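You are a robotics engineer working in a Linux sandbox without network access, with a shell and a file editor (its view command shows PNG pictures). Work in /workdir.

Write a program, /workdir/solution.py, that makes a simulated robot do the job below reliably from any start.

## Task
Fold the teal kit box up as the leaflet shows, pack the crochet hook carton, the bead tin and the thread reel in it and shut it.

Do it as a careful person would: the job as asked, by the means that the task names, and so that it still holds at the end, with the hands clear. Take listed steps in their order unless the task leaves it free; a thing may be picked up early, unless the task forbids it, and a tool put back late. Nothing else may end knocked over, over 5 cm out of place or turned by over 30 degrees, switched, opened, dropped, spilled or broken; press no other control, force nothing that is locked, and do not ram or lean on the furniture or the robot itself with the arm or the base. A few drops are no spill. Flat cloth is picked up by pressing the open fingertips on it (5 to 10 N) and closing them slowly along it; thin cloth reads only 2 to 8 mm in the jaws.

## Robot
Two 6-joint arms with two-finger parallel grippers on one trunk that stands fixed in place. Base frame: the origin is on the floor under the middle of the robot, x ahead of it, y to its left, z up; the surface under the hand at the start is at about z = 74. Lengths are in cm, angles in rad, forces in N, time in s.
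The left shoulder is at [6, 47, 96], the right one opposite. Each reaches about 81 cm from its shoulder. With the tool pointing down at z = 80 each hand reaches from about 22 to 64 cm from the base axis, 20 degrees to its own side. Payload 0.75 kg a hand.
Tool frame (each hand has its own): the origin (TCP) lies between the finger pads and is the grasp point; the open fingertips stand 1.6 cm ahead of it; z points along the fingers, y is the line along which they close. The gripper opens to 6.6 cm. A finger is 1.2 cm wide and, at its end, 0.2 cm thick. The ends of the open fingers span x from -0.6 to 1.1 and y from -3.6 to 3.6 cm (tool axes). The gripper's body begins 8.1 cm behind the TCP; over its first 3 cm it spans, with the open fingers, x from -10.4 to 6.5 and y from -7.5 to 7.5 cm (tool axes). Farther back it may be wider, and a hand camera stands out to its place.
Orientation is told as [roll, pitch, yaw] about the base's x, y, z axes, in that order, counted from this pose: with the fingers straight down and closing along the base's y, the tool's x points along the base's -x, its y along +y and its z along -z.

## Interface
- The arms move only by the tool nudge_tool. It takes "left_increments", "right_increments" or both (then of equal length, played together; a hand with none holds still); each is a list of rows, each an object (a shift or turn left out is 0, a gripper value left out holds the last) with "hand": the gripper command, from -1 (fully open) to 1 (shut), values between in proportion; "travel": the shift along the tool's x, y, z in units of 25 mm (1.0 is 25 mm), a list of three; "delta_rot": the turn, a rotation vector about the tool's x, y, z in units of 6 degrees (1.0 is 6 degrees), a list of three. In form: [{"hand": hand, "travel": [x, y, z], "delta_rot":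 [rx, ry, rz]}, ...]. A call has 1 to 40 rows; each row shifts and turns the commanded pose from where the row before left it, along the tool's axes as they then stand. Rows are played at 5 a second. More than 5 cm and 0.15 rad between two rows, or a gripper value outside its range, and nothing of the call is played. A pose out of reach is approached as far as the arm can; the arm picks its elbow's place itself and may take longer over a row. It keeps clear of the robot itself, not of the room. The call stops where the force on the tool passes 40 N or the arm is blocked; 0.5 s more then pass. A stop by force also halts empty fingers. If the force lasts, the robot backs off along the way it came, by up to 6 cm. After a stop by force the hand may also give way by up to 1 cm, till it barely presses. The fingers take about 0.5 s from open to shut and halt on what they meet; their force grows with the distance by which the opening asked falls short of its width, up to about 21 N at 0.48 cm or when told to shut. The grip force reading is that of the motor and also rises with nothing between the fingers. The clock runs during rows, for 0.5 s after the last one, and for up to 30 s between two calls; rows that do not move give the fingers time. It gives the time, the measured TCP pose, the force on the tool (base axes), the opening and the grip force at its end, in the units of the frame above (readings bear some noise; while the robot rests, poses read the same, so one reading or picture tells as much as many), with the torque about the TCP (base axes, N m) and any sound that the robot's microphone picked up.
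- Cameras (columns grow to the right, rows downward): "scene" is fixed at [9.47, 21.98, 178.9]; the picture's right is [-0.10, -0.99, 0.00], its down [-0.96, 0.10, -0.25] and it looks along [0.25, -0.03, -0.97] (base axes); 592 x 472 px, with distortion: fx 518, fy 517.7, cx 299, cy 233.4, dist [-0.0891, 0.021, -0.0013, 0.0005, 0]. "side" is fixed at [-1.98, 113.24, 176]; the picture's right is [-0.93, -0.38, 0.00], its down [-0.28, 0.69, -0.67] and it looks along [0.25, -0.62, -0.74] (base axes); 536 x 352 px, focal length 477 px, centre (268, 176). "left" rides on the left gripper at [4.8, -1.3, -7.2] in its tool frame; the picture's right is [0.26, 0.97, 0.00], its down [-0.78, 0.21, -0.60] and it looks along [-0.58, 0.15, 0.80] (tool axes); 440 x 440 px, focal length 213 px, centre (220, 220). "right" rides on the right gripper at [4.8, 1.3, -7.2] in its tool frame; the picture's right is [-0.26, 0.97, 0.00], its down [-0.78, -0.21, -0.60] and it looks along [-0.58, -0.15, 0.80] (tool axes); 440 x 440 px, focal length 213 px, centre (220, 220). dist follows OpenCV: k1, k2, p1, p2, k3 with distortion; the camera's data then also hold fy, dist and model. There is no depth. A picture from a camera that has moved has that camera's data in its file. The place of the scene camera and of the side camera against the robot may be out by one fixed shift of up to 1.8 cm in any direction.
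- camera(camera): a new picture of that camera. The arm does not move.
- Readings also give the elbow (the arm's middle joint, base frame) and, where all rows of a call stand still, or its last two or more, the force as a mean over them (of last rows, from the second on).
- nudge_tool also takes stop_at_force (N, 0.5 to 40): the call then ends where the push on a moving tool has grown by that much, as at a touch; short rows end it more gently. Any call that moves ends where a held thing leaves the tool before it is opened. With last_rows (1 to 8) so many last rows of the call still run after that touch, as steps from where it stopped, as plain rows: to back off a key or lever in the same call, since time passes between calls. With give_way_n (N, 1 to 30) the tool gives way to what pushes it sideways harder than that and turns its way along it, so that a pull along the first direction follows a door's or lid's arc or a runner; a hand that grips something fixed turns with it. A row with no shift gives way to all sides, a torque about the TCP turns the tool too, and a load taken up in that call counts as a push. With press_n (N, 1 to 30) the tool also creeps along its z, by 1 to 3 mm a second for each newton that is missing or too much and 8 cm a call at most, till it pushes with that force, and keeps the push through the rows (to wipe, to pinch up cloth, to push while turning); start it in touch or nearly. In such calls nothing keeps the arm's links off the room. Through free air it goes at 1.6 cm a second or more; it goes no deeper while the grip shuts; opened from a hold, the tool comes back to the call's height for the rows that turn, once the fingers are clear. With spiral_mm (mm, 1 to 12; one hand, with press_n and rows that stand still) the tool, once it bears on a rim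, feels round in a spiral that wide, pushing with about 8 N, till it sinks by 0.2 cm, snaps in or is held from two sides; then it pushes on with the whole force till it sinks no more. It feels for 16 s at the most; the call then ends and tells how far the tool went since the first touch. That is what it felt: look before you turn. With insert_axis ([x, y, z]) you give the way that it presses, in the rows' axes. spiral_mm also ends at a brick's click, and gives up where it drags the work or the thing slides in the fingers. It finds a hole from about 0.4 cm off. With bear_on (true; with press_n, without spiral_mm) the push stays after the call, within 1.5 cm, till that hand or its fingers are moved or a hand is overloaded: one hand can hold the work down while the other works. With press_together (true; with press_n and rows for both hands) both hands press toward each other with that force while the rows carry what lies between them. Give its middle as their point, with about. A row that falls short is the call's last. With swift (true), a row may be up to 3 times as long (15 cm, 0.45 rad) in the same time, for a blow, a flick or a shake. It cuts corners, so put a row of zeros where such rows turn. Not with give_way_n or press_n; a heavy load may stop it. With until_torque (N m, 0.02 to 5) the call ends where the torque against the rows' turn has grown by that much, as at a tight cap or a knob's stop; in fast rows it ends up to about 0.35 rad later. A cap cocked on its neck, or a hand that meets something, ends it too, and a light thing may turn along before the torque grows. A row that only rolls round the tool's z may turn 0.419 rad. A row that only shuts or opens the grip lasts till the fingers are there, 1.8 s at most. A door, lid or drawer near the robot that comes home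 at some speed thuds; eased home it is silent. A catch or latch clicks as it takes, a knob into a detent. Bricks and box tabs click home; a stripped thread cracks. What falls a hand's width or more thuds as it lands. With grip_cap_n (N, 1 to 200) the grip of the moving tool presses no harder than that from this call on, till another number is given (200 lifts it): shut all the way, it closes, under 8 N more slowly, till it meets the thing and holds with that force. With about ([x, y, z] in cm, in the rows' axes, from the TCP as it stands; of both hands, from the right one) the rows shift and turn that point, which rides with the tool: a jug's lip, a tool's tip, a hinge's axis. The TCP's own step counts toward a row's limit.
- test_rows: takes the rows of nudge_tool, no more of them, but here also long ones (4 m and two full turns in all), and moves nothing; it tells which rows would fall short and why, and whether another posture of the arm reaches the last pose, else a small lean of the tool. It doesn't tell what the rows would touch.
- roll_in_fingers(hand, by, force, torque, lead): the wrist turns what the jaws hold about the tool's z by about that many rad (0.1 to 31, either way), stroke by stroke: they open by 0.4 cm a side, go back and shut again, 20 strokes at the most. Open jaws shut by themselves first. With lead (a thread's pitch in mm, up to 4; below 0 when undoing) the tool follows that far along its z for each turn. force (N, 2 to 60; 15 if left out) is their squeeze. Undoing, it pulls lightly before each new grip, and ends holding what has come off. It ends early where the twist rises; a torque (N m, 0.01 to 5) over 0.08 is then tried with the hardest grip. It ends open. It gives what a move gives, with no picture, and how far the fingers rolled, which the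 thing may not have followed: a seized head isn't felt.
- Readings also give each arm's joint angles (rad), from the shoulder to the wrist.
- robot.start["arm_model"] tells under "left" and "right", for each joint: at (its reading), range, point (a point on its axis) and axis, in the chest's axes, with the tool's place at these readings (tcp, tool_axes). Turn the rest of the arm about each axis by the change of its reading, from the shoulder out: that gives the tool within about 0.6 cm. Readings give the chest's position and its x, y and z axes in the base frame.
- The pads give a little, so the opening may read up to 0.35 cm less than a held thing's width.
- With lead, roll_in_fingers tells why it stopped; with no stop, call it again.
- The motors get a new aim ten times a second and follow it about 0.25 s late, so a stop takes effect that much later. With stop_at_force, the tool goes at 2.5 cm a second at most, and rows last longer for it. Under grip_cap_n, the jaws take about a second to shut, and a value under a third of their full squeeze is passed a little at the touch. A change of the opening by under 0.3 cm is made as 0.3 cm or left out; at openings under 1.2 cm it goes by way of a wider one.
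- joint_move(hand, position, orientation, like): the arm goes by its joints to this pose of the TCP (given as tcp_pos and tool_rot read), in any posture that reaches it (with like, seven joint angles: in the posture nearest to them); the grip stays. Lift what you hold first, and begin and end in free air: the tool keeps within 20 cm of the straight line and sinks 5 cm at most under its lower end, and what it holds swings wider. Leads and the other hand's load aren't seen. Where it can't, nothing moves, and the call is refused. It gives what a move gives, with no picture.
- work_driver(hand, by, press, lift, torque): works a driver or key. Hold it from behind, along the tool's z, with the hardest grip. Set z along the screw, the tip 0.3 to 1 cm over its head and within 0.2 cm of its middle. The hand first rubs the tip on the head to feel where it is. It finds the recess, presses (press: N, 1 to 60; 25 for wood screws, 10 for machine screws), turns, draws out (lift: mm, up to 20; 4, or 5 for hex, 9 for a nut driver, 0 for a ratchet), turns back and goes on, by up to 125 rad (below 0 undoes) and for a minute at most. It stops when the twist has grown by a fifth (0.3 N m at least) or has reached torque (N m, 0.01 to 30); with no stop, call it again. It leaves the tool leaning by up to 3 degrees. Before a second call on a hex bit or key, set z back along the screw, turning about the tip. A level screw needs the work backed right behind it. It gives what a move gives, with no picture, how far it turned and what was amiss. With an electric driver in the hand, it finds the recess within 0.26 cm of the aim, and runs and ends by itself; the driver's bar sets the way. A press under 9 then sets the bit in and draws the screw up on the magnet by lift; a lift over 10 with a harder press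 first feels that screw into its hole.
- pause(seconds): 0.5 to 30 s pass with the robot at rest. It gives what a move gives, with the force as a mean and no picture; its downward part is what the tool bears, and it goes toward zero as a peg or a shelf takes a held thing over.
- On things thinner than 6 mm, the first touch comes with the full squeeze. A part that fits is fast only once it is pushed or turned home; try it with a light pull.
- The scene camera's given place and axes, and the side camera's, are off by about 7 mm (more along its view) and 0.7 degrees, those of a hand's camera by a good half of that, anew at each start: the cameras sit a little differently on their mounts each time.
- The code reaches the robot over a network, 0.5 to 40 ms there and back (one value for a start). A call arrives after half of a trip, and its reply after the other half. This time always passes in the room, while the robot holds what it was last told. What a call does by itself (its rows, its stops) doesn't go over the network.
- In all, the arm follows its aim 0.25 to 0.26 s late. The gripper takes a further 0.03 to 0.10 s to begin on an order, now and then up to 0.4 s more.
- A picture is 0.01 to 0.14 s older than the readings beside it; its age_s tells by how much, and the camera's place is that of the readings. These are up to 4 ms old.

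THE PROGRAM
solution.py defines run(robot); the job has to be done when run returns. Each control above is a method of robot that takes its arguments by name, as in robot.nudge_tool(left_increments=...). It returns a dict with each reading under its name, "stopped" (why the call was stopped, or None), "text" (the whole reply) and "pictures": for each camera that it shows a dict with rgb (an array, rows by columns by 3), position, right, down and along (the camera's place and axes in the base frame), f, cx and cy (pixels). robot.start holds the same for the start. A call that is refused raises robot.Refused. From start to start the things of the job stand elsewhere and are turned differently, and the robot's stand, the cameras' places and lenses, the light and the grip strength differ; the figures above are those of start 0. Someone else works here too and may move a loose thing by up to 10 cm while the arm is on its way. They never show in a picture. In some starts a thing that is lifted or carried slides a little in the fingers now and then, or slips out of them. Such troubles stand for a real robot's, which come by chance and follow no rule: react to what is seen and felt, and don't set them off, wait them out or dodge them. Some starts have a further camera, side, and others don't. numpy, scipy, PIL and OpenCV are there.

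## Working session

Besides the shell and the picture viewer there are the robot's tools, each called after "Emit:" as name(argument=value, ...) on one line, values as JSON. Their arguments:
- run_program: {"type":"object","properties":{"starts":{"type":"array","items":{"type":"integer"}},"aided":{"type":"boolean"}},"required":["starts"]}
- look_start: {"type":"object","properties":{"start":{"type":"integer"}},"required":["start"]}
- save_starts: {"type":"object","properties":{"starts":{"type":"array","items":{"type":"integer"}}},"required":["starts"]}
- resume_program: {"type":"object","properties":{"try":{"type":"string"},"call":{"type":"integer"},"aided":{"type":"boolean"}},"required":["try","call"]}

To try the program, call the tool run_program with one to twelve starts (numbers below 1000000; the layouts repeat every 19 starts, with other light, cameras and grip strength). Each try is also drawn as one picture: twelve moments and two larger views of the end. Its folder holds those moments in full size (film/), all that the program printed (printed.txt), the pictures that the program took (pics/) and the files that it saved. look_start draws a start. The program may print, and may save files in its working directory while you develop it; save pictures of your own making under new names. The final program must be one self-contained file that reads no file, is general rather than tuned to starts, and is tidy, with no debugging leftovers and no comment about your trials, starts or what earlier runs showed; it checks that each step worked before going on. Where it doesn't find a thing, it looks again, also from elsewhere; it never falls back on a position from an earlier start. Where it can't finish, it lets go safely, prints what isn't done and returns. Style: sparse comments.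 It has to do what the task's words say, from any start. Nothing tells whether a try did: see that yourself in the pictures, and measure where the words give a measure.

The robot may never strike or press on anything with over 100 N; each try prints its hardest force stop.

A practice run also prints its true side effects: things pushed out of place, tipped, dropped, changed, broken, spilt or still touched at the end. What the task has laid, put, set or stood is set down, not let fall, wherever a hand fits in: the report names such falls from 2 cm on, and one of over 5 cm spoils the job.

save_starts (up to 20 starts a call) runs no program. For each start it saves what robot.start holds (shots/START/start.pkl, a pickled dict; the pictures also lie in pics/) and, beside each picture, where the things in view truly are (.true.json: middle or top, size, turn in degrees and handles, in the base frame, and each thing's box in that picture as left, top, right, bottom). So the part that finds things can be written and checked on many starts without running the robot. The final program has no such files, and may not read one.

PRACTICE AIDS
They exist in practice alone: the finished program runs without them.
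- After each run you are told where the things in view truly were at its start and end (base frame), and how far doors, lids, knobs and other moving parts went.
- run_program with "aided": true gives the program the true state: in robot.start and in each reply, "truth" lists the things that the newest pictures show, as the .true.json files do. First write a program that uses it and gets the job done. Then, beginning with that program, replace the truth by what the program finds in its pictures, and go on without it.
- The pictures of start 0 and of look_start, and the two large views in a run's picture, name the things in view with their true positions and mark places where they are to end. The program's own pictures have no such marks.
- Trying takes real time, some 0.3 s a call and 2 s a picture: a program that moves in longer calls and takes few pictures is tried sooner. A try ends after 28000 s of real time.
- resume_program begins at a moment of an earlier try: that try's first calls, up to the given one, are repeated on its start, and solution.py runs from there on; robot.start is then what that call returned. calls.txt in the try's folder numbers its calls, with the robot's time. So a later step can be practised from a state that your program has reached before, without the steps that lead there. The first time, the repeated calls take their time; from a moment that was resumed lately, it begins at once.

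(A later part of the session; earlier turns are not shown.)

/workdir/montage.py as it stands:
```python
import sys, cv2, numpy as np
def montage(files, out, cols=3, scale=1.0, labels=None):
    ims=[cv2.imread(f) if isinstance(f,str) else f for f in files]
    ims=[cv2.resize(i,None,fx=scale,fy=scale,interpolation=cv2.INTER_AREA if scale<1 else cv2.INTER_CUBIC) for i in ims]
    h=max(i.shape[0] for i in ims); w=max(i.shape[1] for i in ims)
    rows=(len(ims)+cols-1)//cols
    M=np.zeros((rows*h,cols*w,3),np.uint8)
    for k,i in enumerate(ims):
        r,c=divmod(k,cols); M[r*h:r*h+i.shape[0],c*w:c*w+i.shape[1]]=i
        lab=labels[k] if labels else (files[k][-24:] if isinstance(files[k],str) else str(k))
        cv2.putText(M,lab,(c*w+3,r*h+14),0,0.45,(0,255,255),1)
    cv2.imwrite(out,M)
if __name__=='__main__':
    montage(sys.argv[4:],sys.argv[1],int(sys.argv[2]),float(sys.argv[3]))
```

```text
truly, at the start (base frame, cm): teal kit box middle [47.1, 24.0, 74.1], turned -21.0 degrees; crochet hook carton middle [38.8, -11.5, 74.8], turned -11.0 degrees; teal kit box inside top [47.2, 24.1, 74.2], turned -21.0 degrees; bead tin middle [30.9, -1.8, 74.9], turned -125.0 degrees; thread reel middle [54.5, -2.9, 74.9], turned -121.0 degrees; teal kit box left side middle [36.6, 28.1, 74.1], turned to -0.0 degrees (shut 90.0, open 0.0); teal kit box left front ear middle [32.6, 17.7, 74.1], turned to -0.0 degrees (shut 90.0, open 0.0); teal kit box left back ear middle [40.6, 38.4, 74.1], turned to 0.0 degrees (shut 90.0, open 0.0); teal kit box front wall middle [43.1, 13.6, 74.1], turned to -0.0 degrees (shut 90.0, open 0.0); teal kit box back wall middle [51.2, 34.4, 74.1], turned to -0.0 degrees (shut 90.0, open 0.0); teal kit box wall top middle [42.1, 10.9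, 74.1], turned to -0.0 degrees (shut 90.0, open 0.0); teal kit box inner wall middle [41.0, 8.2, 74.1], turned to -0.0 degrees (shut 90.0, open 0.0); teal kit box right side middle [57.7, 20.0, 74.1], turned to -0.0 degrees (shut 90.0, open 0.0); teal kit box left lid wing middle [45.5, 48.6, 74.1], turned to 0.0 degrees (shut 90.0, open 0.0); teal kit box right front ear middle [53.6, 9.6, 74.1], turned to -0.0 degrees (shut 90.0, open 0.0); teal kit box right back ear middle [61.7, 30.3, 74.1], turned to 0.0 degrees (shut 90.0, open 0.0)
truly, at the end (base frame, cm): teal kit box middle [39.8, -0.2, 74.1], turned 1.0 degrees; crochet hook carton middle [39.2, 3.4, 75.0], turned 2.0 degrees; teal kit box inside top [39.8, -0.1, 74.2], turned 1.0 degrees; bead tin middle [36.2, -2.4, 75.1], turned -168.0 degrees; thread reel middle [43.8, -2.3, 75.1], turned -121.0 degrees; small bead cup middle [49.0, -63.5, 75.3], turned -90.0 degrees; cone seat middle [45.0, -73.0, 75.1], turned -90.0 degrees; teal kit box wall top middle [40.0, -8.5, 79.5], turned to 95.4 degrees (shut 90.0, open 0.0); teal kit box left front ear middle [34.3, -8.6, 76.8], turned to 89.6 degrees (shut 90.0, open 0.0); lime thread cone middle [54.0, -72.0, 79.9], turned -90.0 degrees; teal kit box front wall middle [40.0, -8.7, 76.8], turned to 89.5 degrees (shut 90.0, open 0.0); teal kit box inner wall middle [40.0, -8.2, 76.8], turned to 83.8 degrees (shut 90.0, open 0.0); teal kit box left back ear middle [34.0, 7.9, 76.8], turned to 89.5 degrees (shut 90.0, open 0.0); teal kit box lid flap middle [40.0, -7.9, 76.7], turned to 85.9 degrees (shut 90.0, open 0.0); teal kit box back wall middle [39.7, 8.3, 76.8], turned to 87.9 degrees (shut 90.0, open 0.0); teal kit box right front ear middle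 [45.7, -8.4, 76.8], turned to 89.6 degrees (shut 90.0, open 0.0)
truly, parts that move: teal kit box left side turns from 90 (shut) to 0 (open) degrees: -0 at the start, -0 to 154.2 on the way, 89.8 at the end; teal kit box left front ear turns from 90 (shut) to 0 (open) degrees: -0 at the start, -45.7 to 158.5 on the way, 89.6 at the end; teal kit box left back ear turns from 90 (shut) to 0 (open) degrees: 0 at the start, -45.7 to 91.8 on the way, 89.5 at the end; teal kit box front wall turns from 90 (shut) to 0 (open) degrees: -0 at the start, -0.2 to 90.6 on the way, 89.5 at the end; teal kit box back wall turns from 90 (shut) to 0 (open) degrees: -0 at the start, -18.1 to 90.5 on the way, 87.9 at the end; teal kit box wall top turns from 90 (shut) to 0 (open) degrees: -0 at the start, -0.1 to 96.1 on the way, 95.4 at the end; teal kit box inner wall turns from 90 (shut) to 0 (open) degrees: -0 at the start, -0.1 to 127.6 on the way, 83.8 at the end; teal kit box right side turns from 90 (shut) to 0 (open) degrees: -0 at the start, -0 to 149.6 on the way, 89.8 at the end

start 150: the program ran to its end; ended at 1130 s after 637 calls; force stops 4, the hardest at 40 N; side effects: none; picture: runs/087_start150/film.png
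truly, at the start (base frame, cm): teal kit box middle [32.4, 20.2, 74.1], turned 14.0 degrees; crochet hook carton middle [41.7, -21.4, 74.8], turned 16.0 degrees; teal kit box inside top [32.4, 20.3, 74.2], turned 14.0 degrees; bead tin middle [31.1, -11.0, 74.9], turned -107.0 degrees; thread reel middle [39.8, -3.4, 74.9], turned -62.0 degrees; teal kit box right side middle [43.4, 23.0, 74.1], turned to -0.0 degrees (shut 90.0, open 0.0); teal kit box front wall middle [35.1, 9.4, 74.1], turned to -0.0 degrees (shut 90.0, open 0.0); teal kit box right front ear middle [46.0, 12.1, 74.1], turned to -0.0 degrees (shut 90.0, open 0.0); teal kit box wall top middle [35.8, 6.5, 74.1], turned to -0.0 degrees (shut 90.0, open 0.0); teal kit box back wall middle [29.7, 31.1, 74.1], turned to -0.0 degrees (shut 90.0, open 0.0); teal kit box right back ear middle [40.7, 33.7, 74.1], turned to 0.0 degrees (shut 90.0, open 0.0); teal kit box left side middle [21.4, 17.5, 74.1], turned to -0.0 degrees (shut 90.0, open 0.0); teal kit box inner wall middle [36.5, 3.7, 74.1], turned to -0.0 degrees (shut 90.0, open 0.0); teal kit box left front ear middle [24.2, 6.7, 74.1], turned to -0.0 degrees (shut 90.0, open 0.0); teal kit box left back ear middle [18.8, 28.3, 74.1], turned to 0.0 degrees (shut 90.0, open 0.0); teal kit box lid middle [27.1, 41.5, 74.1], turned to -0.0 degrees (shut 90.0, open 0.0)
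truly, at the end (base frame, cm): teal kit box middle [38.9, -0.4, 74.1], turned 0.0 degrees; crochet hook carton middle [38.8, 2.7, 75.0], turned 1.0 degrees; teal kit box inside top [38.9, -0.3, 74.2], turned 0.0 degrees; bead tin middle [35.4, -2.6, 75.1], turned -130.0 degrees; thread reel middle [42.9, -2.4, 75.1], turned -35.0 degrees; small bead cup middle [44.0, -68.5, 75.3], turned -90.0 degrees; teal kit box wall top middle [38.9, -8.7, 79.5], turned to 95.1 degrees (shut 90.0, open 0.0); teal kit box left back ear middle [33.1, 7.8, 76.8], turned to 89.5 degrees (shut 90.0, open 0.0); cone seat middle [40.0, -78.0, 75.1], turned -90.0 degrees; teal kit box left front ear middle [33.2, -8.7, 76.8], turned to 89.6 degrees (shut 90.0, open 0.0); lime thread cone middle [49.0, -77.0, 79.9], turned -90.0 degrees; teal kit box back wall middle [38.8, 8.2, 76.8], turned to 87.8 degrees (shut 90.0, open 0.0); teal kit box front wall middle [38.9, -8.9, 76.8], turned to 89.5 degrees (shut 90.0, open 0.0); teal kit box inner wall middle [38.9, -8.4, 76.8], turned to 84.1 degrees (shut 90.0, open 0.0); teal kit box lid flap middle [38.9, -8.0, 77.0], turned to 86.8 degrees (shut 90.0, open 0.0); teal kit box right back ear middle [44.6, 7.9, 76.8], turned to 89.5 degrees (shut 90.0, open 0.0)
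truly, parts that move: teal kit box right side turns from 90 (shut) to 0 (open) degrees: -0 at the start, -0 to 157.1 on the way, 89.8 at the end; teal kit box front wall turns from 90 (shut) to 0 (open) degrees: -0 at the start, -0.2 to 90.6 on the way, 89.5 at the end; teal kit box right front ear turns from 90 (shut) to 0 (open) degrees: -0 at the start, -56.4 to 158.5 on the way, 89.6 at the end; teal kit box wall top turns from 90 (shut) to 0 (open) degrees: -0 at the start, -0.1 to 96.2 on the way, 95.1 at the end; teal kit box back wall turns from 90 (shut) to 0 (open) degrees: -0 at the start, -11.1 to 90.5 on the way, 87.8 at the end; teal kit box right back ear turns from 90 (shut) to 0 (open) degrees: 0 at the start, -56.3 to 90.1 on the way, 89.5 at the end; teal kit box left side turns from 90 (shut) to 0 (open) degrees: -0 at the start, -0 to 156.7 on the way, 89.8 at the end; teal kit box inner wall turns from 90 (shut) to 0 (open) degrees: -0 at the start, -0.5 to 134.1 on the way, 84.1 at the end

start 151: the program ran to its end; ended at 1181 s after 717 calls; force stops 2, the hardest at 40 N; side effects: none; picture: runs/087_start151/film.png
truly, at the start (base frame, cm): teal kit box middle [39.8, 16.4, 74.1], turned -24.0 degrees; crochet hook carton middle [32.7, -15.6, 74.8], turned 10.0 degrees; teal kit box inside top [39.8, 16.5, 74.2], turned -24.0 degrees; bead tin middle [30.2, -4.6, 74.9], turned -109.0 degrees; thread reel middle [43.9, -11.7, 74.9], turned -84.0 degrees; teal kit box left side middle [29.4, 21.0, 74.1], turned to -0.0 degrees (shut 90.0, open 0.0); teal kit box left front ear middle [25.0, 10.8, 74.1], turned to -0.0 degrees (shut 90.0, open 0.0); teal kit box front wall middle [35.2, 6.2, 74.1], turned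 to -0.0 degrees (shut 90.0, open 0.0); teal kit box wall top middle [34.1, 3.5, 74.1], turned to -0.0 degrees (shut 90.0, open 0.0); teal kit box inner wall middle [32.9, 0.9, 74.1], turned to -0.0 degrees (shut 90.0, open 0.0); teal kit box left back ear middle [34.0, 31.1, 74.1], turned to 0.0 degrees (shut 90.0, open 0.0); teal kit box back wall middle [44.3, 26.6, 74.1], turned to -0.0 degrees (shut 90.0, open 0.0); teal kit box right side middle [50.1, 11.8, 74.1], turned to -0.0 degrees (shut 90.0, open 0.0); teal kit box right front ear middle [45.6, 1.6, 74.1], turned to -0.0 degrees (shut 90.0, open 0.0); teal kit box right back ear middle [54.6, 22.0, 74.1], turned to 0.0 degrees (shut 90.0, open 0.0); teal kit box lid middle [48.7, 36.5, 74.1], turned to 0.0 degrees (shut 90.0, open 0.0)
truly, at the end (base frame, cm): teal kit box middle [39.2, -0.3, 74.1], turned 1.0 degrees; crochet hook carton middle [38.6, 3.1, 75.0], turned 0.0 degrees; teal kit box inside top [39.1, -0.2, 74.2], turned 1.0 degrees; bead tin middle [35.4, -2.5, 75.1], turned -154.0 degrees; thread reel middle [42.8, -2.6, 75.1], turned -64.0 degrees; small bead cup middle [44.0, -68.5, 75.3], turned -90.0 degrees; teal kit box wall top middle [39.2, -8.6, 79.5], turned to 94.9 degrees (shut 90.0, open 0.0); cone seat middle [40.0, -78.0, 75.1], turned -90.0 degrees; teal kit box left front ear middle [33.6, -8.6, 76.8], turned to 89.6 degrees (shut 90.0, open 0.0); teal kit box front wall middle [39.2, -8.8, 76.8], turned to 89.5 degrees (shut 90.0, open 0.0); teal kit box left back ear middle [33.3, 7.8, 76.8], turned to 89.5 degrees (shut 90.0, open 0.0); teal kit box inner wall middle [39.2, -8.3, 76.8], turned to 84.3 degrees (shut 90.0, open 0.0); teal kit box back wall middle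 [39.1, 8.2, 76.8], turned to 88.1 degrees (shut 90.0, open 0.0); teal kit box lid flap middle [39.2, -8.0, 76.6], turned to 86.0 degrees (shut 90.0, open 0.0); teal kit box right front ear middle [44.9, -8.5, 76.8], turned to 89.6 degrees (shut 90.0, open 0.0)
truly, parts that move: teal kit box left side turns from 90 (shut) to 0 (open) degrees: -0 at the start, -0 to 160.7 on the way, 89.8 at the end; teal kit box left front ear turns from 90 (shut) to 0 (open) degrees: -0 at the start, -69.5 to 160.3 on the way, 89.6 at the end; teal kit box front wall turns from 90 (shut) to 0 (open) degrees: -0 at the start, -0.2 to 90.6 on the way, 89.5 at the end; teal kit box wall top turns from 90 (shut) to 0 (open) degrees: -0 at the start, -0.1 to 96.6 on the way, 94.9 at the end; teal kit box inner wall turns from 90 (shut) to 0 (open) degrees: -0 at the start, -0.2 to 135.6 on the way, 84.3 at the end; teal kit box left back ear turns from 90 (shut) to 0 (open) degrees: 0 at the start, -69.4 to 91.9 on the way, 89.5 at the end; teal kit box back wall turns from 90 (shut) to 0 (open) degrees: -0 at the start, -7.5 to 90.5 on the way, 88.1 at the end; teal kit box right side turns from 90 (shut) to 0 (open) degrees: -0 at the start, -0 to 159.7 on the way, 89.9 at the end
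```

```bash
cd /workdir && ls runs | tail -20 && python3 montage.py /tmp/m.png 4 0.62 runs/087_start*/film/11_*.png && wc -c runs/087_start*/printed.txt && cmp solution.py old/solution_081.py && echo same
```

```text
086_start281
086_start288
086_start294
086_start308
086_start313
086_start326
086_start332
086_start337
087_start133
087_start135
087_start138
087_start139
087_start141
087_start143
087_start144
087_start145
087_start146
087_start149
087_start150
087_start151
0 runs/087_start133/printed.txt
0 runs/087_start135/printed.txt
0 runs/087_start138/printed.txt
0 runs/087_start139/printed.txt
0 runs/087_start141/printed.txt
0 runs/087_start143/printed.txt
0 runs/087_start144/printed.txt
0 runs/087_start145/printed.txt
0 runs/087_start146/printed.txt
0 runs/087_start149/printed.txt
0 runs/087_start150/printed.txt
0 runs/087_start151/printed.txt
0 total
same
```

View /tmp/m.png

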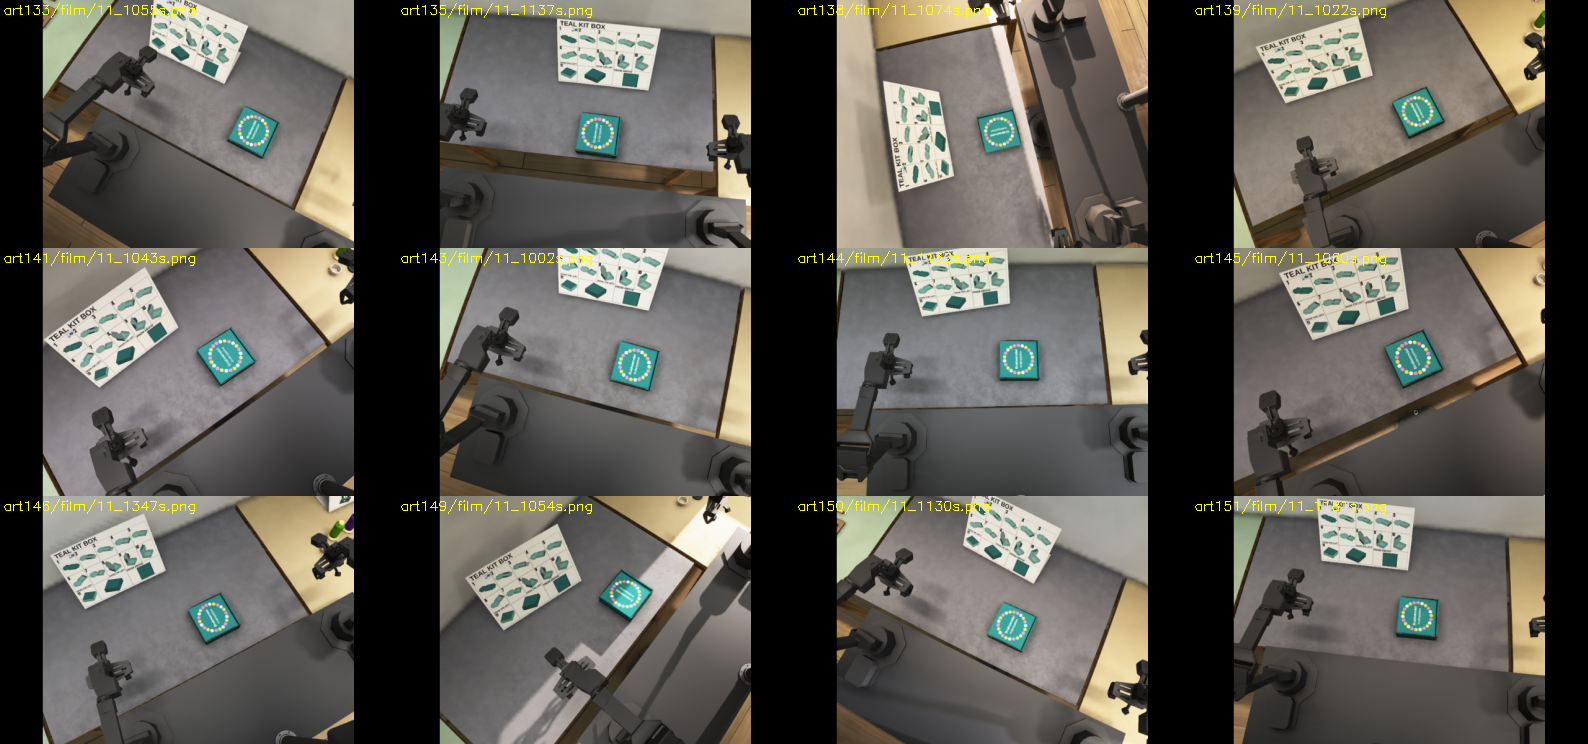

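```bash
cd /workdir && ls runs/087_start133 runs/087_start133/film && cat pv.py && wc -l runs/087_start133/calls.txt && head -5 runs/087_start133/calls.txt && ls runs/087_start133/pics | wc -l
```

```text
runs/087_start133:
calls.txt
film
film.png
pics
printed.txt
solution.py

runs/087_start133/film:
00_0s.png
01_110s.png
02_322s.png
03_451s.png
04_575s.png
05_740s.png
06_782s.png
07_858s.png
08_916s.png
09_962s.png
10_1034s.png
11_1055s.png
"""pv.py RUN FIRSTCALL LASTCALL [cols] [scale] [camera]: montage of the program's pictures -> /tmp/m.png"""
import glob,os,sys,cv2,numpy as np
d='runs/'+sys.argv[1]; lo,hi=int(sys.argv[2]),int(sys.argv[3])
cols=int(sys.argv[4]) if len(sys.argv)>4 else 5; sc=float(sys.argv[5]) if len(sys.argv)>5 else .8
only=sys.argv[6] if len(sys.argv)>6 else ''
cams=[l.split() for l in open(d+'/calls.txt') if 'camera' in l]
fs=sorted(glob.glob(d+'/pics/*.png'),key=lambda f:int(os.path.basename(f).split('_')[0]))
fs=[f for f in fs if not os.path.basename(f).startswith('000')]
ims=[]
for c,f in zip(cams,fs):
    if lo<=int(c[0])<=hi and only in os.path.basename(f):
        im=cv2.imread(f)
        if 'scene' in f: im=im[16:456,76:516]
        im=cv2.resize(im,None,fx=sc,fy=sc)
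        cv2.putText(im,f'{c[0]} t={c[1]} {os.path.basename(f)[:-4]}',(4,16),0,.5,(0,255,255),1)
        ims.append(im)
print(len(ims))
while len(ims)%cols: ims.append(ims[0]*0)
cv2.imwrite('/tmp/m.png',np.vstack([np.hstack(ims[i:i+cols]) for i in range(0,len(ims),cols)]))
598 runs/087_start133/calls.txt
1 1.9 s nudge_tool
2 6.1 s nudge_tool
3 6.1 s camera
4 8.3 s nudge_tool
5 8.3 s camera
390
```

```bash
cd /workdir && python3 pv.py 087_start133 380 500 8 0.45
```

```text
44
```

View /workdir/runs/087_start133/film.png

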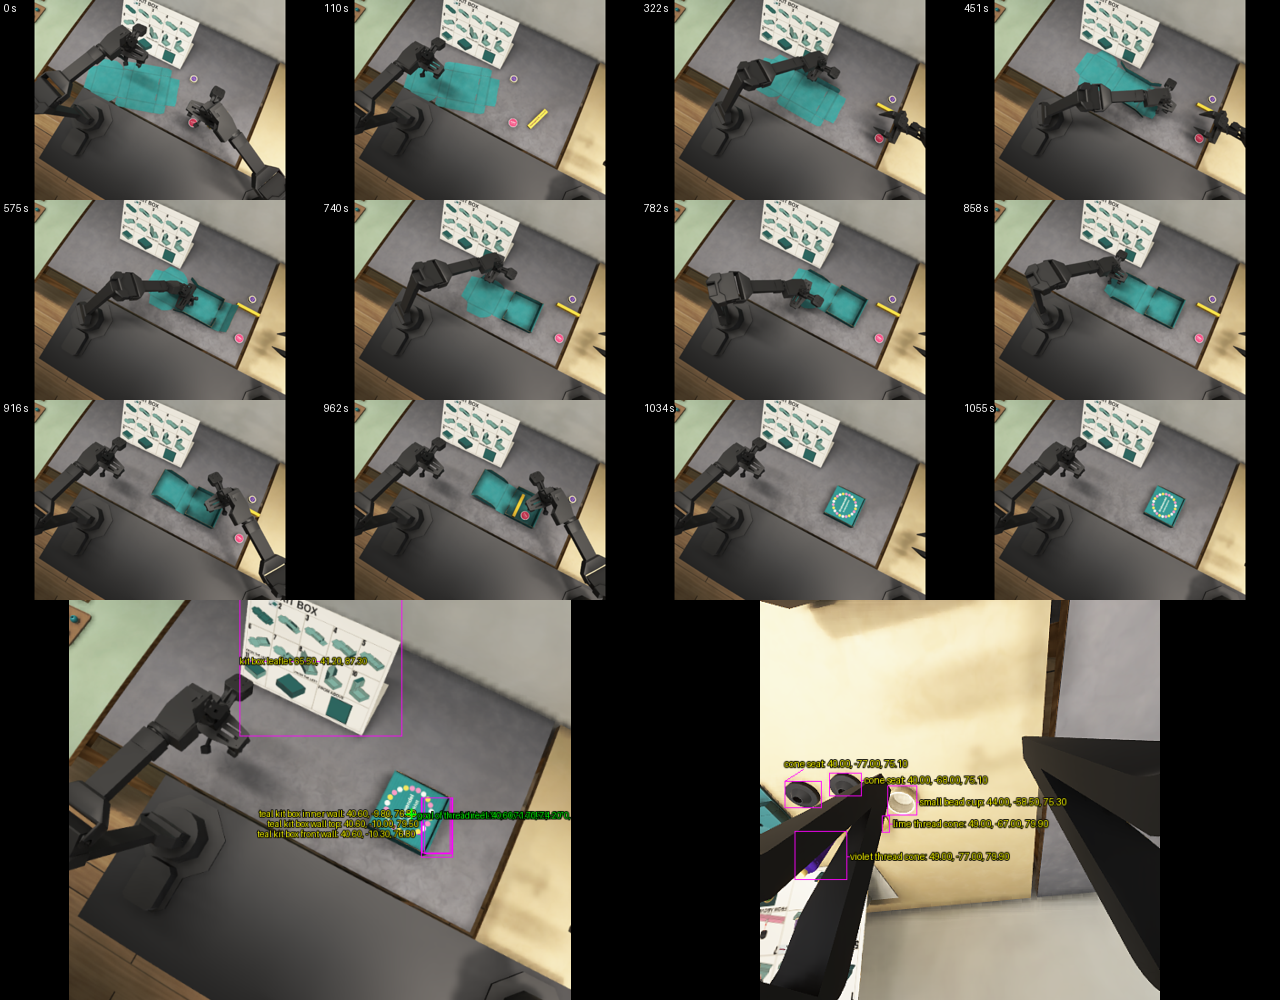

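```bash
cd /workdir && awk '$2>105 && $2<260' runs/087_start133/calls.txt | head -120 | awk '{printf "%s %s %s | ", $1,$2,$4} END{print ""}' && python3 pv.py 087_start133 60 160 8 0.45
```

```text
33 105.3 nudge_tool | 34 105.3 camera | 35 109.7 nudge_tool | 36 110.3 camera | 37 113.8 nudge_tool | 38 113.8 camera | 39 117.4 nudge_tool | 40 118.6 nudge_tool | 41 121.7 nudge_tool | 42 122.6 nudge_tool | 43 124.2 nudge_tool | 44 125.3 nudge_tool | 45 126.4 nudge_tool | 46 130.0 nudge_tool | 47 130.0 camera | 48 133.4 nudge_tool | 49 133.4 camera | 50 137.7 nudge_tool | 51 138.8 nudge_tool | 52 141.6 nudge_tool | 53 146.2 nudge_tool | 54 147.2 nudge_tool | 55 148.5 nudge_tool | 56 149.4 nudge_tool | 57 150.9 nudge_tool | 58 154.5 nudge_tool | 59 154.6 camera | 60 156.3 nudge_tool | 61 157.4 nudge_tool | 62 159.4 nudge_tool | 63 163.3 nudge_tool | 64 164.2 nudge_tool | 65 165.6 nudge_tool | 66 166.5 nudge_tool | 67 168.0 nudge_tool | 68 170.6 nudge_tool | 69 176.6 nudge_tool | 70 176.6 camera | 71 180.9 nudge_tool | 72 182.1 nudge_tool | 73 184.4 nudge_tool | 74 187.9 nudge_tool | 75 188.9 nudge_tool | 76 190.2 nudge_tool | 77 191.1 nudge_tool | 78 192.7 nudge_tool | 79 196.4 nudge_tool | 80 200.0 nudge_tool | 81 200.0 camera | 82 201.8 nudge_tool | 83 202.9 nudge_tool | 84 205.0 nudge_tool | 85 209.6 nudge_tool | 86 210.5 nudge_tool | 87 211.8 nudge_tool | 88 212.8 nudge_tool | 89 214.3 nudge_tool | 90 218.5 nudge_tool | 91 218.5 camera | 92 218.5 camera | 93 218.6 camera | 94 222.6 nudge_tool | 95 224.8 nudge_tool | 96 225.5 nudge_tool | 97 226.2 nudge_tool | 98 227.0 nudge_tool | 99 227.7 nudge_tool | 100 228.6 nudge_tool | 101 231.6 nudge_tool | 102 235.1 nudge_tool | 103 235.1 camera | 104 235.1 camera | 105 235.2 camera | 106 237.2 nudge_tool | 107 239.4 nudge_tool | 108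 240.1 nudge_tool | 109 241.1 nudge_tool | 110 244.0 nudge_tool | 111 247.3 nudge_tool | 112 247.4 camera | 113 247.4 camera | 114 247.5 camera | 115 249.5 nudge_tool | 116 251.6 nudge_tool | 117 252.3 nudge_tool | 118 253.1 nudge_tool | 119 253.8 nudge_tool | 120 254.6 nudge_tool | 121 255.5 nudge_tool | 122 258.4 nudge_tool | 
23
```

```bash
cd /workdir && python3 pv.py 087_start133 30 93 4 0.9 && cat src/g_*.py | head -420
```

```text
13
# ---------------------------------------------------------------- folding

# a point of the crease, the way the flap lies from it, its length, and how far inside a finger may stand
Flap = namedtuple('Flap', 'u v outward length depth')
FLAPS = {'near side': Flap(-8.6, 1, (-1, 0), 5.4, 4.3), 'far side': Flap(8.6, 2, (1, 0), 5.4, 4.3),
         'near wing': Flap(-8.25, 23.5, (-1, 0), 4.75, 3.8), 'far wing': Flap(8.25, 23.5, (1, 0), 4.75, 3.8),
         'inner': Flap(-2, -14.1, (0, -1), 5.5, 4.3), 'flap': Flap(0, 30.1, (0, 1), 4.65, 3.8)}


def on_front(wall, bend, along):
    """A place on the inner wall, seen from the front crease, for given angles of the front and the inner wall."""
    return (vec(0, .075) + 5.41 * polar(wall) + .49 * polar(wall + bend / 2) + along * polar(wall + bend)
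            + .075 * polar(wall + bend - 90))


def on_lid(wall, lid, along, off=0.0, flap=0.0, down=0.0):
    """A place (v, h) on the lid or, down from its end, on its flap."""
    return (vec(8.45, .075) + 5.4 * polar(wall) + along * polar(wall + lid) + off * polar(wall + lid - 90)
            + down * polar(wall + lid + flap))


class Folder(Bench):
    """Creases the card. It springs back, so every fold is overbent and then measured."""

    def angle(self, name):
        return self.box[name] + (self.box['top'] if name == 'inner' else 0)

    def crease(self, name):
        flap = FLAPS[name]

        def reach(crease):
            return margin('left', [crease.inner((-d, 0), roll, span) for d, span in ((.5, OPEN), (4.5, 1))
                                   for roll in range(-3, 46, 3)])

        creases = [Crease('left', self.box.point(flap.u, flap.v), self.box.direction(*flap.outward), pitch)
                   for pitch in (0, 10, 15, 20, 25, 30, 35)]
        return next((crease for crease in creases if reach(crease) > 0), max(creases, key=reach))

    def land(self, crease, depth, roll, over, force):
        """Stands the inner fingertip on the card, depth inside the crease. Returns where it is aimed."""
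        hands, place = self.hands, vec(-depth, CARD)
        hands.travel('left', crease.inner(place + (0, over + 1.5), roll, OPEN), crease.inner(place + (0, over), roll, OPEN))
        touch = place + (0, .2 * (roll < 0))
        hands.move('left', crease.inner(touch + (0, .5), roll, OPEN), crease.inner(touch, roll, OPEN),
                   crease.inner(touch, roll, OPEN, force), step=1)
        return place

    def skim(self, crease, place, roll, force):
        """Rolls the hand till the outer fingertip, which stood on the table, only just clears it."""
        hands = self.hands
        table = max(crease.tip(hands, 1)[1], crease.tip(hands, -1)[1] - .25)
        roll += max(0, -2 - crease.roll(hands))
        for n in range(10):
            clearance = crease.tip(hands, 1)[1] - table
            if n and .008 < clearance < .05:
                break
            roll += .4 if clearance <= .008 else -max(.25, 6 * clearance)
            hands.move('left', crease.inner(place, roll, OPEN, force))
        return roll

    def squeeze(self, crease, place, roll, force, least, cap):
        hands = self.hands
        while hands.gap('left') > least + .3:
            gap = max(least, hands.gap('left') - 1.5)
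            spans = np.linspace(hands.gap('left'), gap, 5)[1:]
            hands.move('left', *[crease.inner(place, roll, span, force) for span in spans], cap=cap)
            if hands.gap('left') > gap + .3:
                break

    def let_spring(self, crease, place, roll, force):
        gap = self.hands.gap('left')
        way = [crease.inner(place, roll + (2 - roll) * k * k, min(OPEN, gap + (OPEN - gap) * 1.3 * k), force * (1 - k))
               for k in np.linspace(0, 1, 10)[1:]]
        self.hands.move('left', *way, crease.inner(place + (0, 7), 2, OPEN), step=3, turn=7.4, cap=200)

    def lever_up(self, name):
        """Takes the flap between a fingertip inside the crease and one at its edge, and rolls the hand inward."""
        hands, flap, crease, rest = self.hands, FLAPS[name], self.crease(name), max(0, self.angle(name))
        flat = rest < 10
        force, pinch = (vec(0, -24), 10) if flat else (vec(0, -17), 7)
        depth = min(OPEN - flap.length * cos(rest) - (.55 if rest < 30 else .7), flap.depth)
        roll = -3 if flat else .5
        place = self.land(crease, depth, roll, flap.length * sin(rest) + 1.2, force)
        if flat:
            roll = self.skim(crease, place, roll, force)
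        if rest < 20:
            span, force = flap.length * cos(rest) + depth, force - (1, 0)
            hands.move('left', *[crease.inner(place, roll, s, force, s - span + .8) for s in ((OPEN + span) / 2, span)], cap=pinch)
        else:
            self.squeeze(crease, place, roll, force, depth + .4, 8)
        gap = hands.gap('left')
        edge_on = gap > depth + 1.2
        rolls = roll + vec(1.5, 3.5, 6, 9, 12, 16, 20, 25, 30, 35, 40, 45) if flat else np.linspace(roll, 45, 10)[1:]
        way = [crease.inner(place, r, gap if edge_on else depth * cos(r) + .4, force * (1 - r / 150), edge_on) for r in rolls]
        hands.move('left', *way, turn=7, cap=pinch if edge_on else 12)
        if not flat:
            self.squeeze(crease, place, rolls[-1], .7 * force, .3, 7 if edge_on else 14)
        self.let_spring(crease, place, rolls[-1], .7 * force)

    def overbend(self, name, gap):
        """Presses a standing flap nearly flat onto the inner finger and holds it there."""
        flap, crease, force = FLAPS[name], self.crease(name), vec(0, -16)
        depth = min(flap.depth, OPEN - flap.length * cos(self.angle(name)) - .95)
        place = self.land(crease, depth, 1, 6.2, force)
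        way = [crease.inner(place, roll, depth * cos(roll) + .4, force) for roll in np.linspace(1, 42, 10)]
        way += [crease.inner(place, 42, span, .8 * force) for span in [*np.linspace(way[-1].gap, gap, 5)] + [gap] * 22]
        self.hands.move('left', *way, turn=7)
        self.let_spring(crease, place, 42, .5 * force)

    def fold_flap(self, name, least, place, gap=1.6):
        """Works a flap up till it rests at the least angle or more. Each stroke drags the box, so it is put back."""
        box, flap = self.box, FLAPS[name]
        self.watch()
        self.check(('left', 'right'), .6 * flap.u, flap.v)
        for _ in range(16):
            if self.angle(name) >= least:
                return
            if max(box['near side'], box['far side']) > 60:
                self.slide_box(place, 2.6)
            rest = self.angle(name)
            if flap.depth + flap.length * cos(rest) < OPEN - .45:
                self.overbend(name, gap)
                gap = max(gap - .25, .6)
                box.expect(name, box[name] + 6, 12)
            else:
                self.lever_up(name)
                box.expect(name, box[name] + 15, 25)
            box.guess({ear: (box[ear] - 10, 12) for ear in FOLDS if PANELS[ear].parent == name and rest > 36})
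            self.check(('left', 'right'), .6 * flap.u, flap.v, name)
        raise Setback(f'the {name} does not stay up')

    def hold_down(self, u, v, lean, spin=0, bearing=0):
        point = self.box.point(u, v, CARD)
        touch = tip_at(point, leaning('left', point, lean, spin, bearing), 0, x=0)
        self.hands.travel('left', shifted(touch, 1.2 * UP))
        self.hands.move('left', touch, touch._replace(force=-18 * UP), step=.7)

    def twist_ear(self, end):
        """Pinches a front ear from above and turns it in, as far as the wrist allows."""
        box, hands, side, name = self.box, self.hands, END[end] + ' side', END[end] + ' front ear'
        outward, ahead, hinge = box.direction(end, 0), box.direction(0, -1), box.point(8.6 * end, -8.3, .08)

        def pose(wall, fold, flip, lean, gap=None):
            upward, inward = outward * cos(wall) + UP * sin(wall), UP * cos(wall) - outward * sin(wall)
            along = ahead * cos(fold) + inward * sin(fold)
            point = hinge + 3.5 * upward + 3.8 * along
            slant = np.tan(np.radians(lean)) * (along @ unit((SHOULDER['right'] - point) * FLAT))
            return tip_at(point, frame(-upward - slant * along, flip * cross(upward, along)), gap)

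        def turn(last, *grip):
            # lifted at first, so that the ear's lower edge passes over the front wall's
            return [shifted(pose(85, fold, *grip), np.interp(fold, (30, 90), (.6, 0)) * UP) for fold in np.linspace(box[name], last, 14)]

        def ease(plan):
            way = turn(*plan)
            joints = [inverse('right', p, R) for p, R, *_ in way]
            if margin('right', way) < -1.2 or np.abs(np.diff([q[5] for q in joints])).max() > 2:
                return -99
            return plan[0] / 30 + min(0, margin('right', way)) - .01 * plan[2] - .01 * max(abs(q[5]) for q in joints)

        plans = [(last, flip, lean) for last in (162, 90) if last > box[name] + 60 for flip in (1, -1) for lean in (0, 10, 20, 30)]
        last, *grip = plan = max(plans, key=ease)
        if ease(plan) < -50:
            raise Setback(f'the {name} is out of reach')
        astride, way, rest = pose(box[side], box[name], *grip, 4), turn(last, *grip), .58 * last - 6
        hands.travel('right', shifted(astride, 3.5 * UP))
        hands.move('right', astride)
        hands.move('right', astride._replace(gap=0))
        if hands.move('right', way[0], *way, *way[-1:] * 6, turn=7.4, tries=1):
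            hands.move('right', *[pose(86, fold, *grip) for fold in np.linspace(last, rest + 7, 5)], pose(86, rest, *grip, 2.5), turn=7.4)
        free = hands.aim['right']._replace(gap=3)
        hands.move('right', free, free, shifted(free, 5 * UP), shifted(free, 9 * UP)._replace(gap=OPEN), step=3)

    def fold_front_ears(self):
        box, hands = self.box, self.hands
        self.slide_box(PACKING_PLACE)
        for end in (-1, 1):
            name = END[end] + ' front ear'
            for _ in range(5):
                if box[name] > 76:
                    break
                if 'left' not in hands.pressing:
                    self.watch()
                    self.hold_down(0, 21, 20)
                    box.loosen(name, 6)
                    self.check(('right',), 0, -8, name)
                self.twist_ear(end)
                box.loosen(END[end] + ' side', 5)
                box.expect(name, 65, 35)
                self.check(('right',), 4 * end, -8, name)
            else:
                raise Setback(f'the {name} does not stay in')
        self.watch()
        if 'left' in hands.pressing:
            self.let_up('left')

    def crease_front(self):
        """Raises the front wall by the inner wall so that it keeps a bend and a finger fits under it."""
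        box, hands, first, rest = self.box, self.hands, self.box['front'], self.angle('inner') + 4
        crease = Crease('right', box.point(0, -8.45), box.direction(0, -1))

        def at(wall, bend, gap=None):
            return crease.middle(on_front(wall, bend, 3.8), np.clip(wall + bend - 90, -44, 15), gap)

        astride, low, high = at(first, rest, 3), max(rest, 44 - first), max(rest - 20, 32)
        hands.travel('right', shifted(astride, -3.5 * astride.R[:, 2]))
        hands.move('right', astride, step=1)
        hands.move('right', at(first, low, 0), cap=14)
        way = [at(*stage) for stage in np.linspace((first, low), (80, high), 9)]
        hands.move('right', *way, *way[-1:] * 6, at(62, high), at(44, high))
        free = at(44, high, 4)
        hands.move('right', free, free, shifted(free, -4.5 * free.R[:, 2]), cap=200)
        self.watch()
        box.guess({'front': (32, 14), 'inner': (high - box['top'], 12)})
        self.check(('right',), 0, -12, 'front')

    def roll_front_over(self, crease):
        """One finger raises the front wall while the other bends the inner wall over the ears and down."""
        box, hands, rest = self.box, self.hands, self.angle('inner')

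        def astride(wall, bend, along, low):
            place = on_front(wall, bend, along) + (.15, .2)
            drop = min(place[1] - low, .76 * OPEN)
            across = max(.1 + low * cos(wall) / sin(wall) - place[0], .84 * drop)
            return crease.inner(place, -np.degrees(np.arctan2(drop, across)), np.hypot(across, drop))

        risen = max(rest - 5, min(rest + 30, 100))
        way = [astride(*stage) for stage in np.linspace((box['front'], rest, 2.6, 2.3), (76, risen, 3.55, 3.5), 6)]
        way += [astride(wall, bend, 3.55, low) for wall, bend, low in ((78, 78, 3.8), (79, 95, 3.8), (81, 110, 3.8), (83, 125, 3.7),
                                                                       (86, 138, 3.2), (88, 150, 2.7)) if bend > risen]
        hands.travel('right', shifted(way[0], box.direction(0, -4, 2)), shifted(way[0], box.direction(0, -1.5, 1)))
        hands.move('right', *way, crease.outer((.15, 2), 0, 1.9), step=.7)
        hands.move('right', *[crease.outer((.1, 2), 0, span) for span in (1.4, .9, .6, .6)])
        hands.move('right', *[hands.aim['right']._replace(gap=0)] * 3, cap=12)

    def press_home(self):
        """Presses on top of the pinched wall and eases the pinch till the tabs click into their slots."""
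        box, hands = self.box, self.hands
        fingers = unit(box.direction(.66, -.27, -1))
        top = tip_at(box.point(-6.1, -8.3, 5.85), frame(fingers, cross(fingers, cross(UP, fingers))), 0)
        touch, before = hands.aim['left']._replace(force=np.zeros(3)), hands.pose('right')
        up, near = shifted(touch, box.direction(-5, 2, 7)), shifted(top, box.direction(-2, 3, 3))
        hands.move('left', touch, up, *swing('left', up, near), *[shifted(top, 2 * UP)] * 2, turn=7.4)
        hands.trim('left')
        after = hands.pose('right')
        top = top._replace(p=after.p + after.R @ before.R.T @ (top.p - before.p))
        hands.move('left', shifted(top, UP), top, step=.5)
        for force, pinch in ((14, 5), (19, 5), (23, 3), (5, 12), (19, 6), (23, 4)):
            hands.move('left', top._replace(force=-force * UP), tries=1)
            if 'click' not in hands.heard:
                hands.move('right', *[hands.aim['right']._replace(gap=0)] * 5, cap=pinch, tries=1)
            if 'click' in hands.heard:
                break
        hands.move('left', top, shifted(top, 1.5 * UP), shifted(top, box.direction(-4, 7, 4)))

    def fold_front(self):
        box, hands = self.box, self.hands
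        # farther out, so that the left wrist clears the robot's trunk
        self.slide_box(PACKING_PLACE + (2, 0), 1)
        self.watch()
        self.hold_down(-2, 6, 30, 180, -38)
        box.loosen('inner', 3)
        self.check(('right',), 0, -12)
        if box['front'] < 26:
            self.crease_front()
        if box['front'] < 26:
            raise Setback('the front wall does not stay up')
        crease, hands.heard = Crease('right', box.point(4.5, -8.45), box.direction(0, -1)), ''
        self.roll_front_over(crease)
        if .4 < hands.gap('right') < .9:
            self.press_home()
        free = crease.outer((.4, crease.tip(hands, 1)[1]), 0, OPEN)
        hands.move('right', free, free, free, crease.outer((1, 9), 0, OPEN), step=1, cap=200)
        if 'left' in hands.pressing:
            self.let_up('left')
        hands.stow('left')
        self.watch()
        walls = [END[end] + part for end in END for part in (' side', ' front ear')]
        locked = {'front': (90, 1), 'top': (93, 1), 'inner': (87, 1), **{name: (90, 1) for name in walls}}
        sprung = {'front': (55, 25), 'top': (35, 15), 'inner': (75, 25), **{name: (88, 5) for name in walls}}
        self.check(('right',), 0, -5, 'front', guesses=[locked if 'click' in hands.heard else sprung])
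        if box['front'] < 82 or self.angle('inner') < 160:
            raise Setback('the inner wall has not locked')
        box.guess(locked)

    def from_outside(self):
        return frame(self.box.direction(0, sin(58), -cos(58)), self.box.direction(-1, 0))

    def bear_on_front(self):
        """Leans on the top of the front wall with the flanks of the right fingers."""
        box, R = self.box, self.from_outside()
        touch = Way(box.point(0, -8.2, 5.55) - R @ vec(1.35, 0, .2), R, 4)
        self.hands.travel('right', shifted(touch, box.direction(0, -.7, 2)))
        self.hands.move('right', shifted(touch, box.direction(0, -.7)), touch._replace(force=box.direction(0, 5, -14)), step=.5)

    def leave_front(self):
        touch = self.hands.aim['right']._replace(force=np.zeros(3))
        self.hands.move('right', touch, shifted(touch, .8 * UP), shifted(touch, self.box.direction(0, -4.5, 1.5)))

    def sweep_ear(self, end):
        """Pushes a back ear round with the shut fingers."""
        box, hands = self.box, self.hands
        R = leaning('left', box.point(6 * end, 8), 12)

        def at(fold, h=3.2):
            return tip_at(box.point(end * (8.6 - 4 * sin(fold)), 8.22 + 4 * cos(fold), h), R, 0)

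        first = box[END[end] + ' back ear'] - 28
        hands.travel('left', at(first, 7))
        hands.move('left', *map(at, np.linspace(first, 147, 12)), *[at(147)] * 10, *map(at, np.linspace(147, 65, 5)), at(65, 8))

    def fold_back_ears(self):
        box = self.box
        self.hands.stow('left')
        self.bear_on_front()
        box.jostle()
        for end in END:
            box.loosen(END[end] + ' back ear', 6)
        self.inspect('left', 0, 9)
        for end in (1, -1):
            name = END[end] + ' back ear'
            for _ in range(4):
                if box[name] > 80:
                    break
                self.sweep_ear(end)
                box.jostle()
                box.expect(name, 65, 35)
                self.inspect('left', 4 * end, 9, folds=[name])
            else:
                raise Setback(f'the {name} does not stay in')
        self.leave_front()

    def crease_back(self):
        """Raises the lid by its flap so that the back wall keeps a bend."""
        box, hands = self.box, self.hands
        self.slide_box(PACKING_PLACE, 2)
        hands.stow('left')
        self.bear_on_front()
        box.jostle()
        self.inspect('left', 0, 22)
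        crease, first = Crease('left', box.point(0, 0), box.direction(0, 1), 20), box['back']

        def at(wall, gap=None):
            return crease.middle(on_lid(wall, box['lid'], 16.25, 0, box['flap'], 2.6), min(.8 * wall, 42), gap)

        hands.travel('left', shifted(at(first, 3.5), 4 * UP))
        hands.move('left', at(first))
        hands.move('left', at(first, 0), cap=14)
        hands.move('left', *map(at, np.linspace(first, 65, 8)), *[at(65)] * 6, *map(at, np.linspace(65, 20, 4)))
        hands.move('left', at(20, 4), at(20, 4), shifted(at(20, 4), 6 * UP), cap=200)
        self.leave_front()
        box.jostle()
        box.guess({'back': (14, 8), 'lid': (4, 6), 'flap': (box['flap'], 5)})
        self.watch()
        self.inspect('left', 0, 20, 'right', folds=['back'])
        if not self.lid_is_lifted():
            raise Setback('the back wall does not stay up')

    def lid_is_lifted(self):
        return self.box['back'] + .75 * self.box['lid'] >= 10

    def bring_lid_over(self):
        """Carries the lid over from behind. Returns whether its wings have entered the box."""
        box, hands = self.box, self.hands
        crease = Crease('left', box.point(0, 0), box.direction(0, 1))

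        def behind(wall, lid, along, lean=55):
            return crease.middle(on_lid(wall, lid, along, .2), -lean, 0)

        # the wall must stand before the lid is bent, or the wings land on the back ears
        bent = np.clip(box['lid'], 18, 55)
        hands.travel('left', behind(5, 0, 21, 42))
        hands.move('left', behind(5, 0, 17, 42), behind(10, 0, 15.3, 44), behind(25, 0, 15.3, 48), behind(40, 8, 14),
                   behind(50, 14, 10), behind(58, 10, 4), *[behind(wall, 0, -.7) for wall in (66, 78, 88)], step=1.2)
        hands.move('left', behind(88, bent, .3), behind(89, bent + 5, 2), behind(90, min(bent + 18, 58), 4.5),
                   *[behind(90, max(bent, 52), 8)] * 2, step=.8)
        if np.linalg.norm(hands.pose('left').p - hands.aim['left'].p) > 1.1:
            return False
        return hands.move('left', self.on_top(56), self.on_top(58), step=.7, tries=1)

    def on_top(self, lid, u=0, v=1):
        """The shut left fingers on the lid, over (u, v)."""
        crease = Crease('left', self.box.point(u, 0), self.box.direction(0, 1))
        return crease.middle((v, 5.55 + (8.45 - v) * cos(lid) / sin(lid)), -55, 0)

    def tuck_flap(self):
        """Lowers the lid while the right fingertips steer its flap in behind the front wall."""
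        box, hands = self.box, self.hands

        def beside(lid, out, below):
            v, h = on_lid(90, lid, 16.25 + out, -below)
            return tip_at(box.point(0, v - .15, h), self.from_outside(), 4, x=-.3)

        hands.move('right', beside(65, 6, 5), beside(65, 5, 3.2))
        hands.move('left', self.on_top(65), step=.5)
        box.jostle(.7, 2)
        if not self.look('right', guesses=[{'back': (90, 2), 'lid': (65, 4), 'flap': (78, 6)}]) or box['back'] < 80:
            return
        # the finger goes straight down, as it would drag the box along if it slid
        u, v, h = (hands.tip('left') - box.point(0, 0)) @ about(UP, box['yaw'])
        lid = np.clip(np.degrees(np.arctan2(8.45 - v, h - 5.55)), 62, 67)
        hands.move('right', beside(lid, 2, 3.2), beside(lid, -1.5, 2.9), step=.7)
        stages = ((69, -1.5, 2.8), (72, -1.35, 2.7), (75, -1.1, 2.45), (78, -.8, 2.05), (80, -.5, 1.7))
        hands.go({'left': [self.on_top(stage[0], u, v) for stage in stages], 'right': [beside(*stage) for stage in stages]})
        entered = hands.pose('left').p[2] - hands.aim['left'].p[2] < .8
        hands.move('right', beside(80, 2.8, 1), beside(70, 7, 1.2))
        if entered:
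            hands.move('left', self.on_top(85, u, v), self.on_top(89, u, v), step=.5)

    def leave_lid(self):
        here = self.hands.aim['left']
        self.hands.move('left', *[shifted(here, self.box.direction(0, v, h)) for v, h in ((0, 1.5), (4, 10), (12, 12))])

    def lower_lid(self):
        box, hands = self.box, self.hands
        if box['back'] < 80 or box['lid'] < 50:
            if not self.lid_is_lifted():
                self.crease_back()
            self.bear_on_front()
            box.jostle()
```

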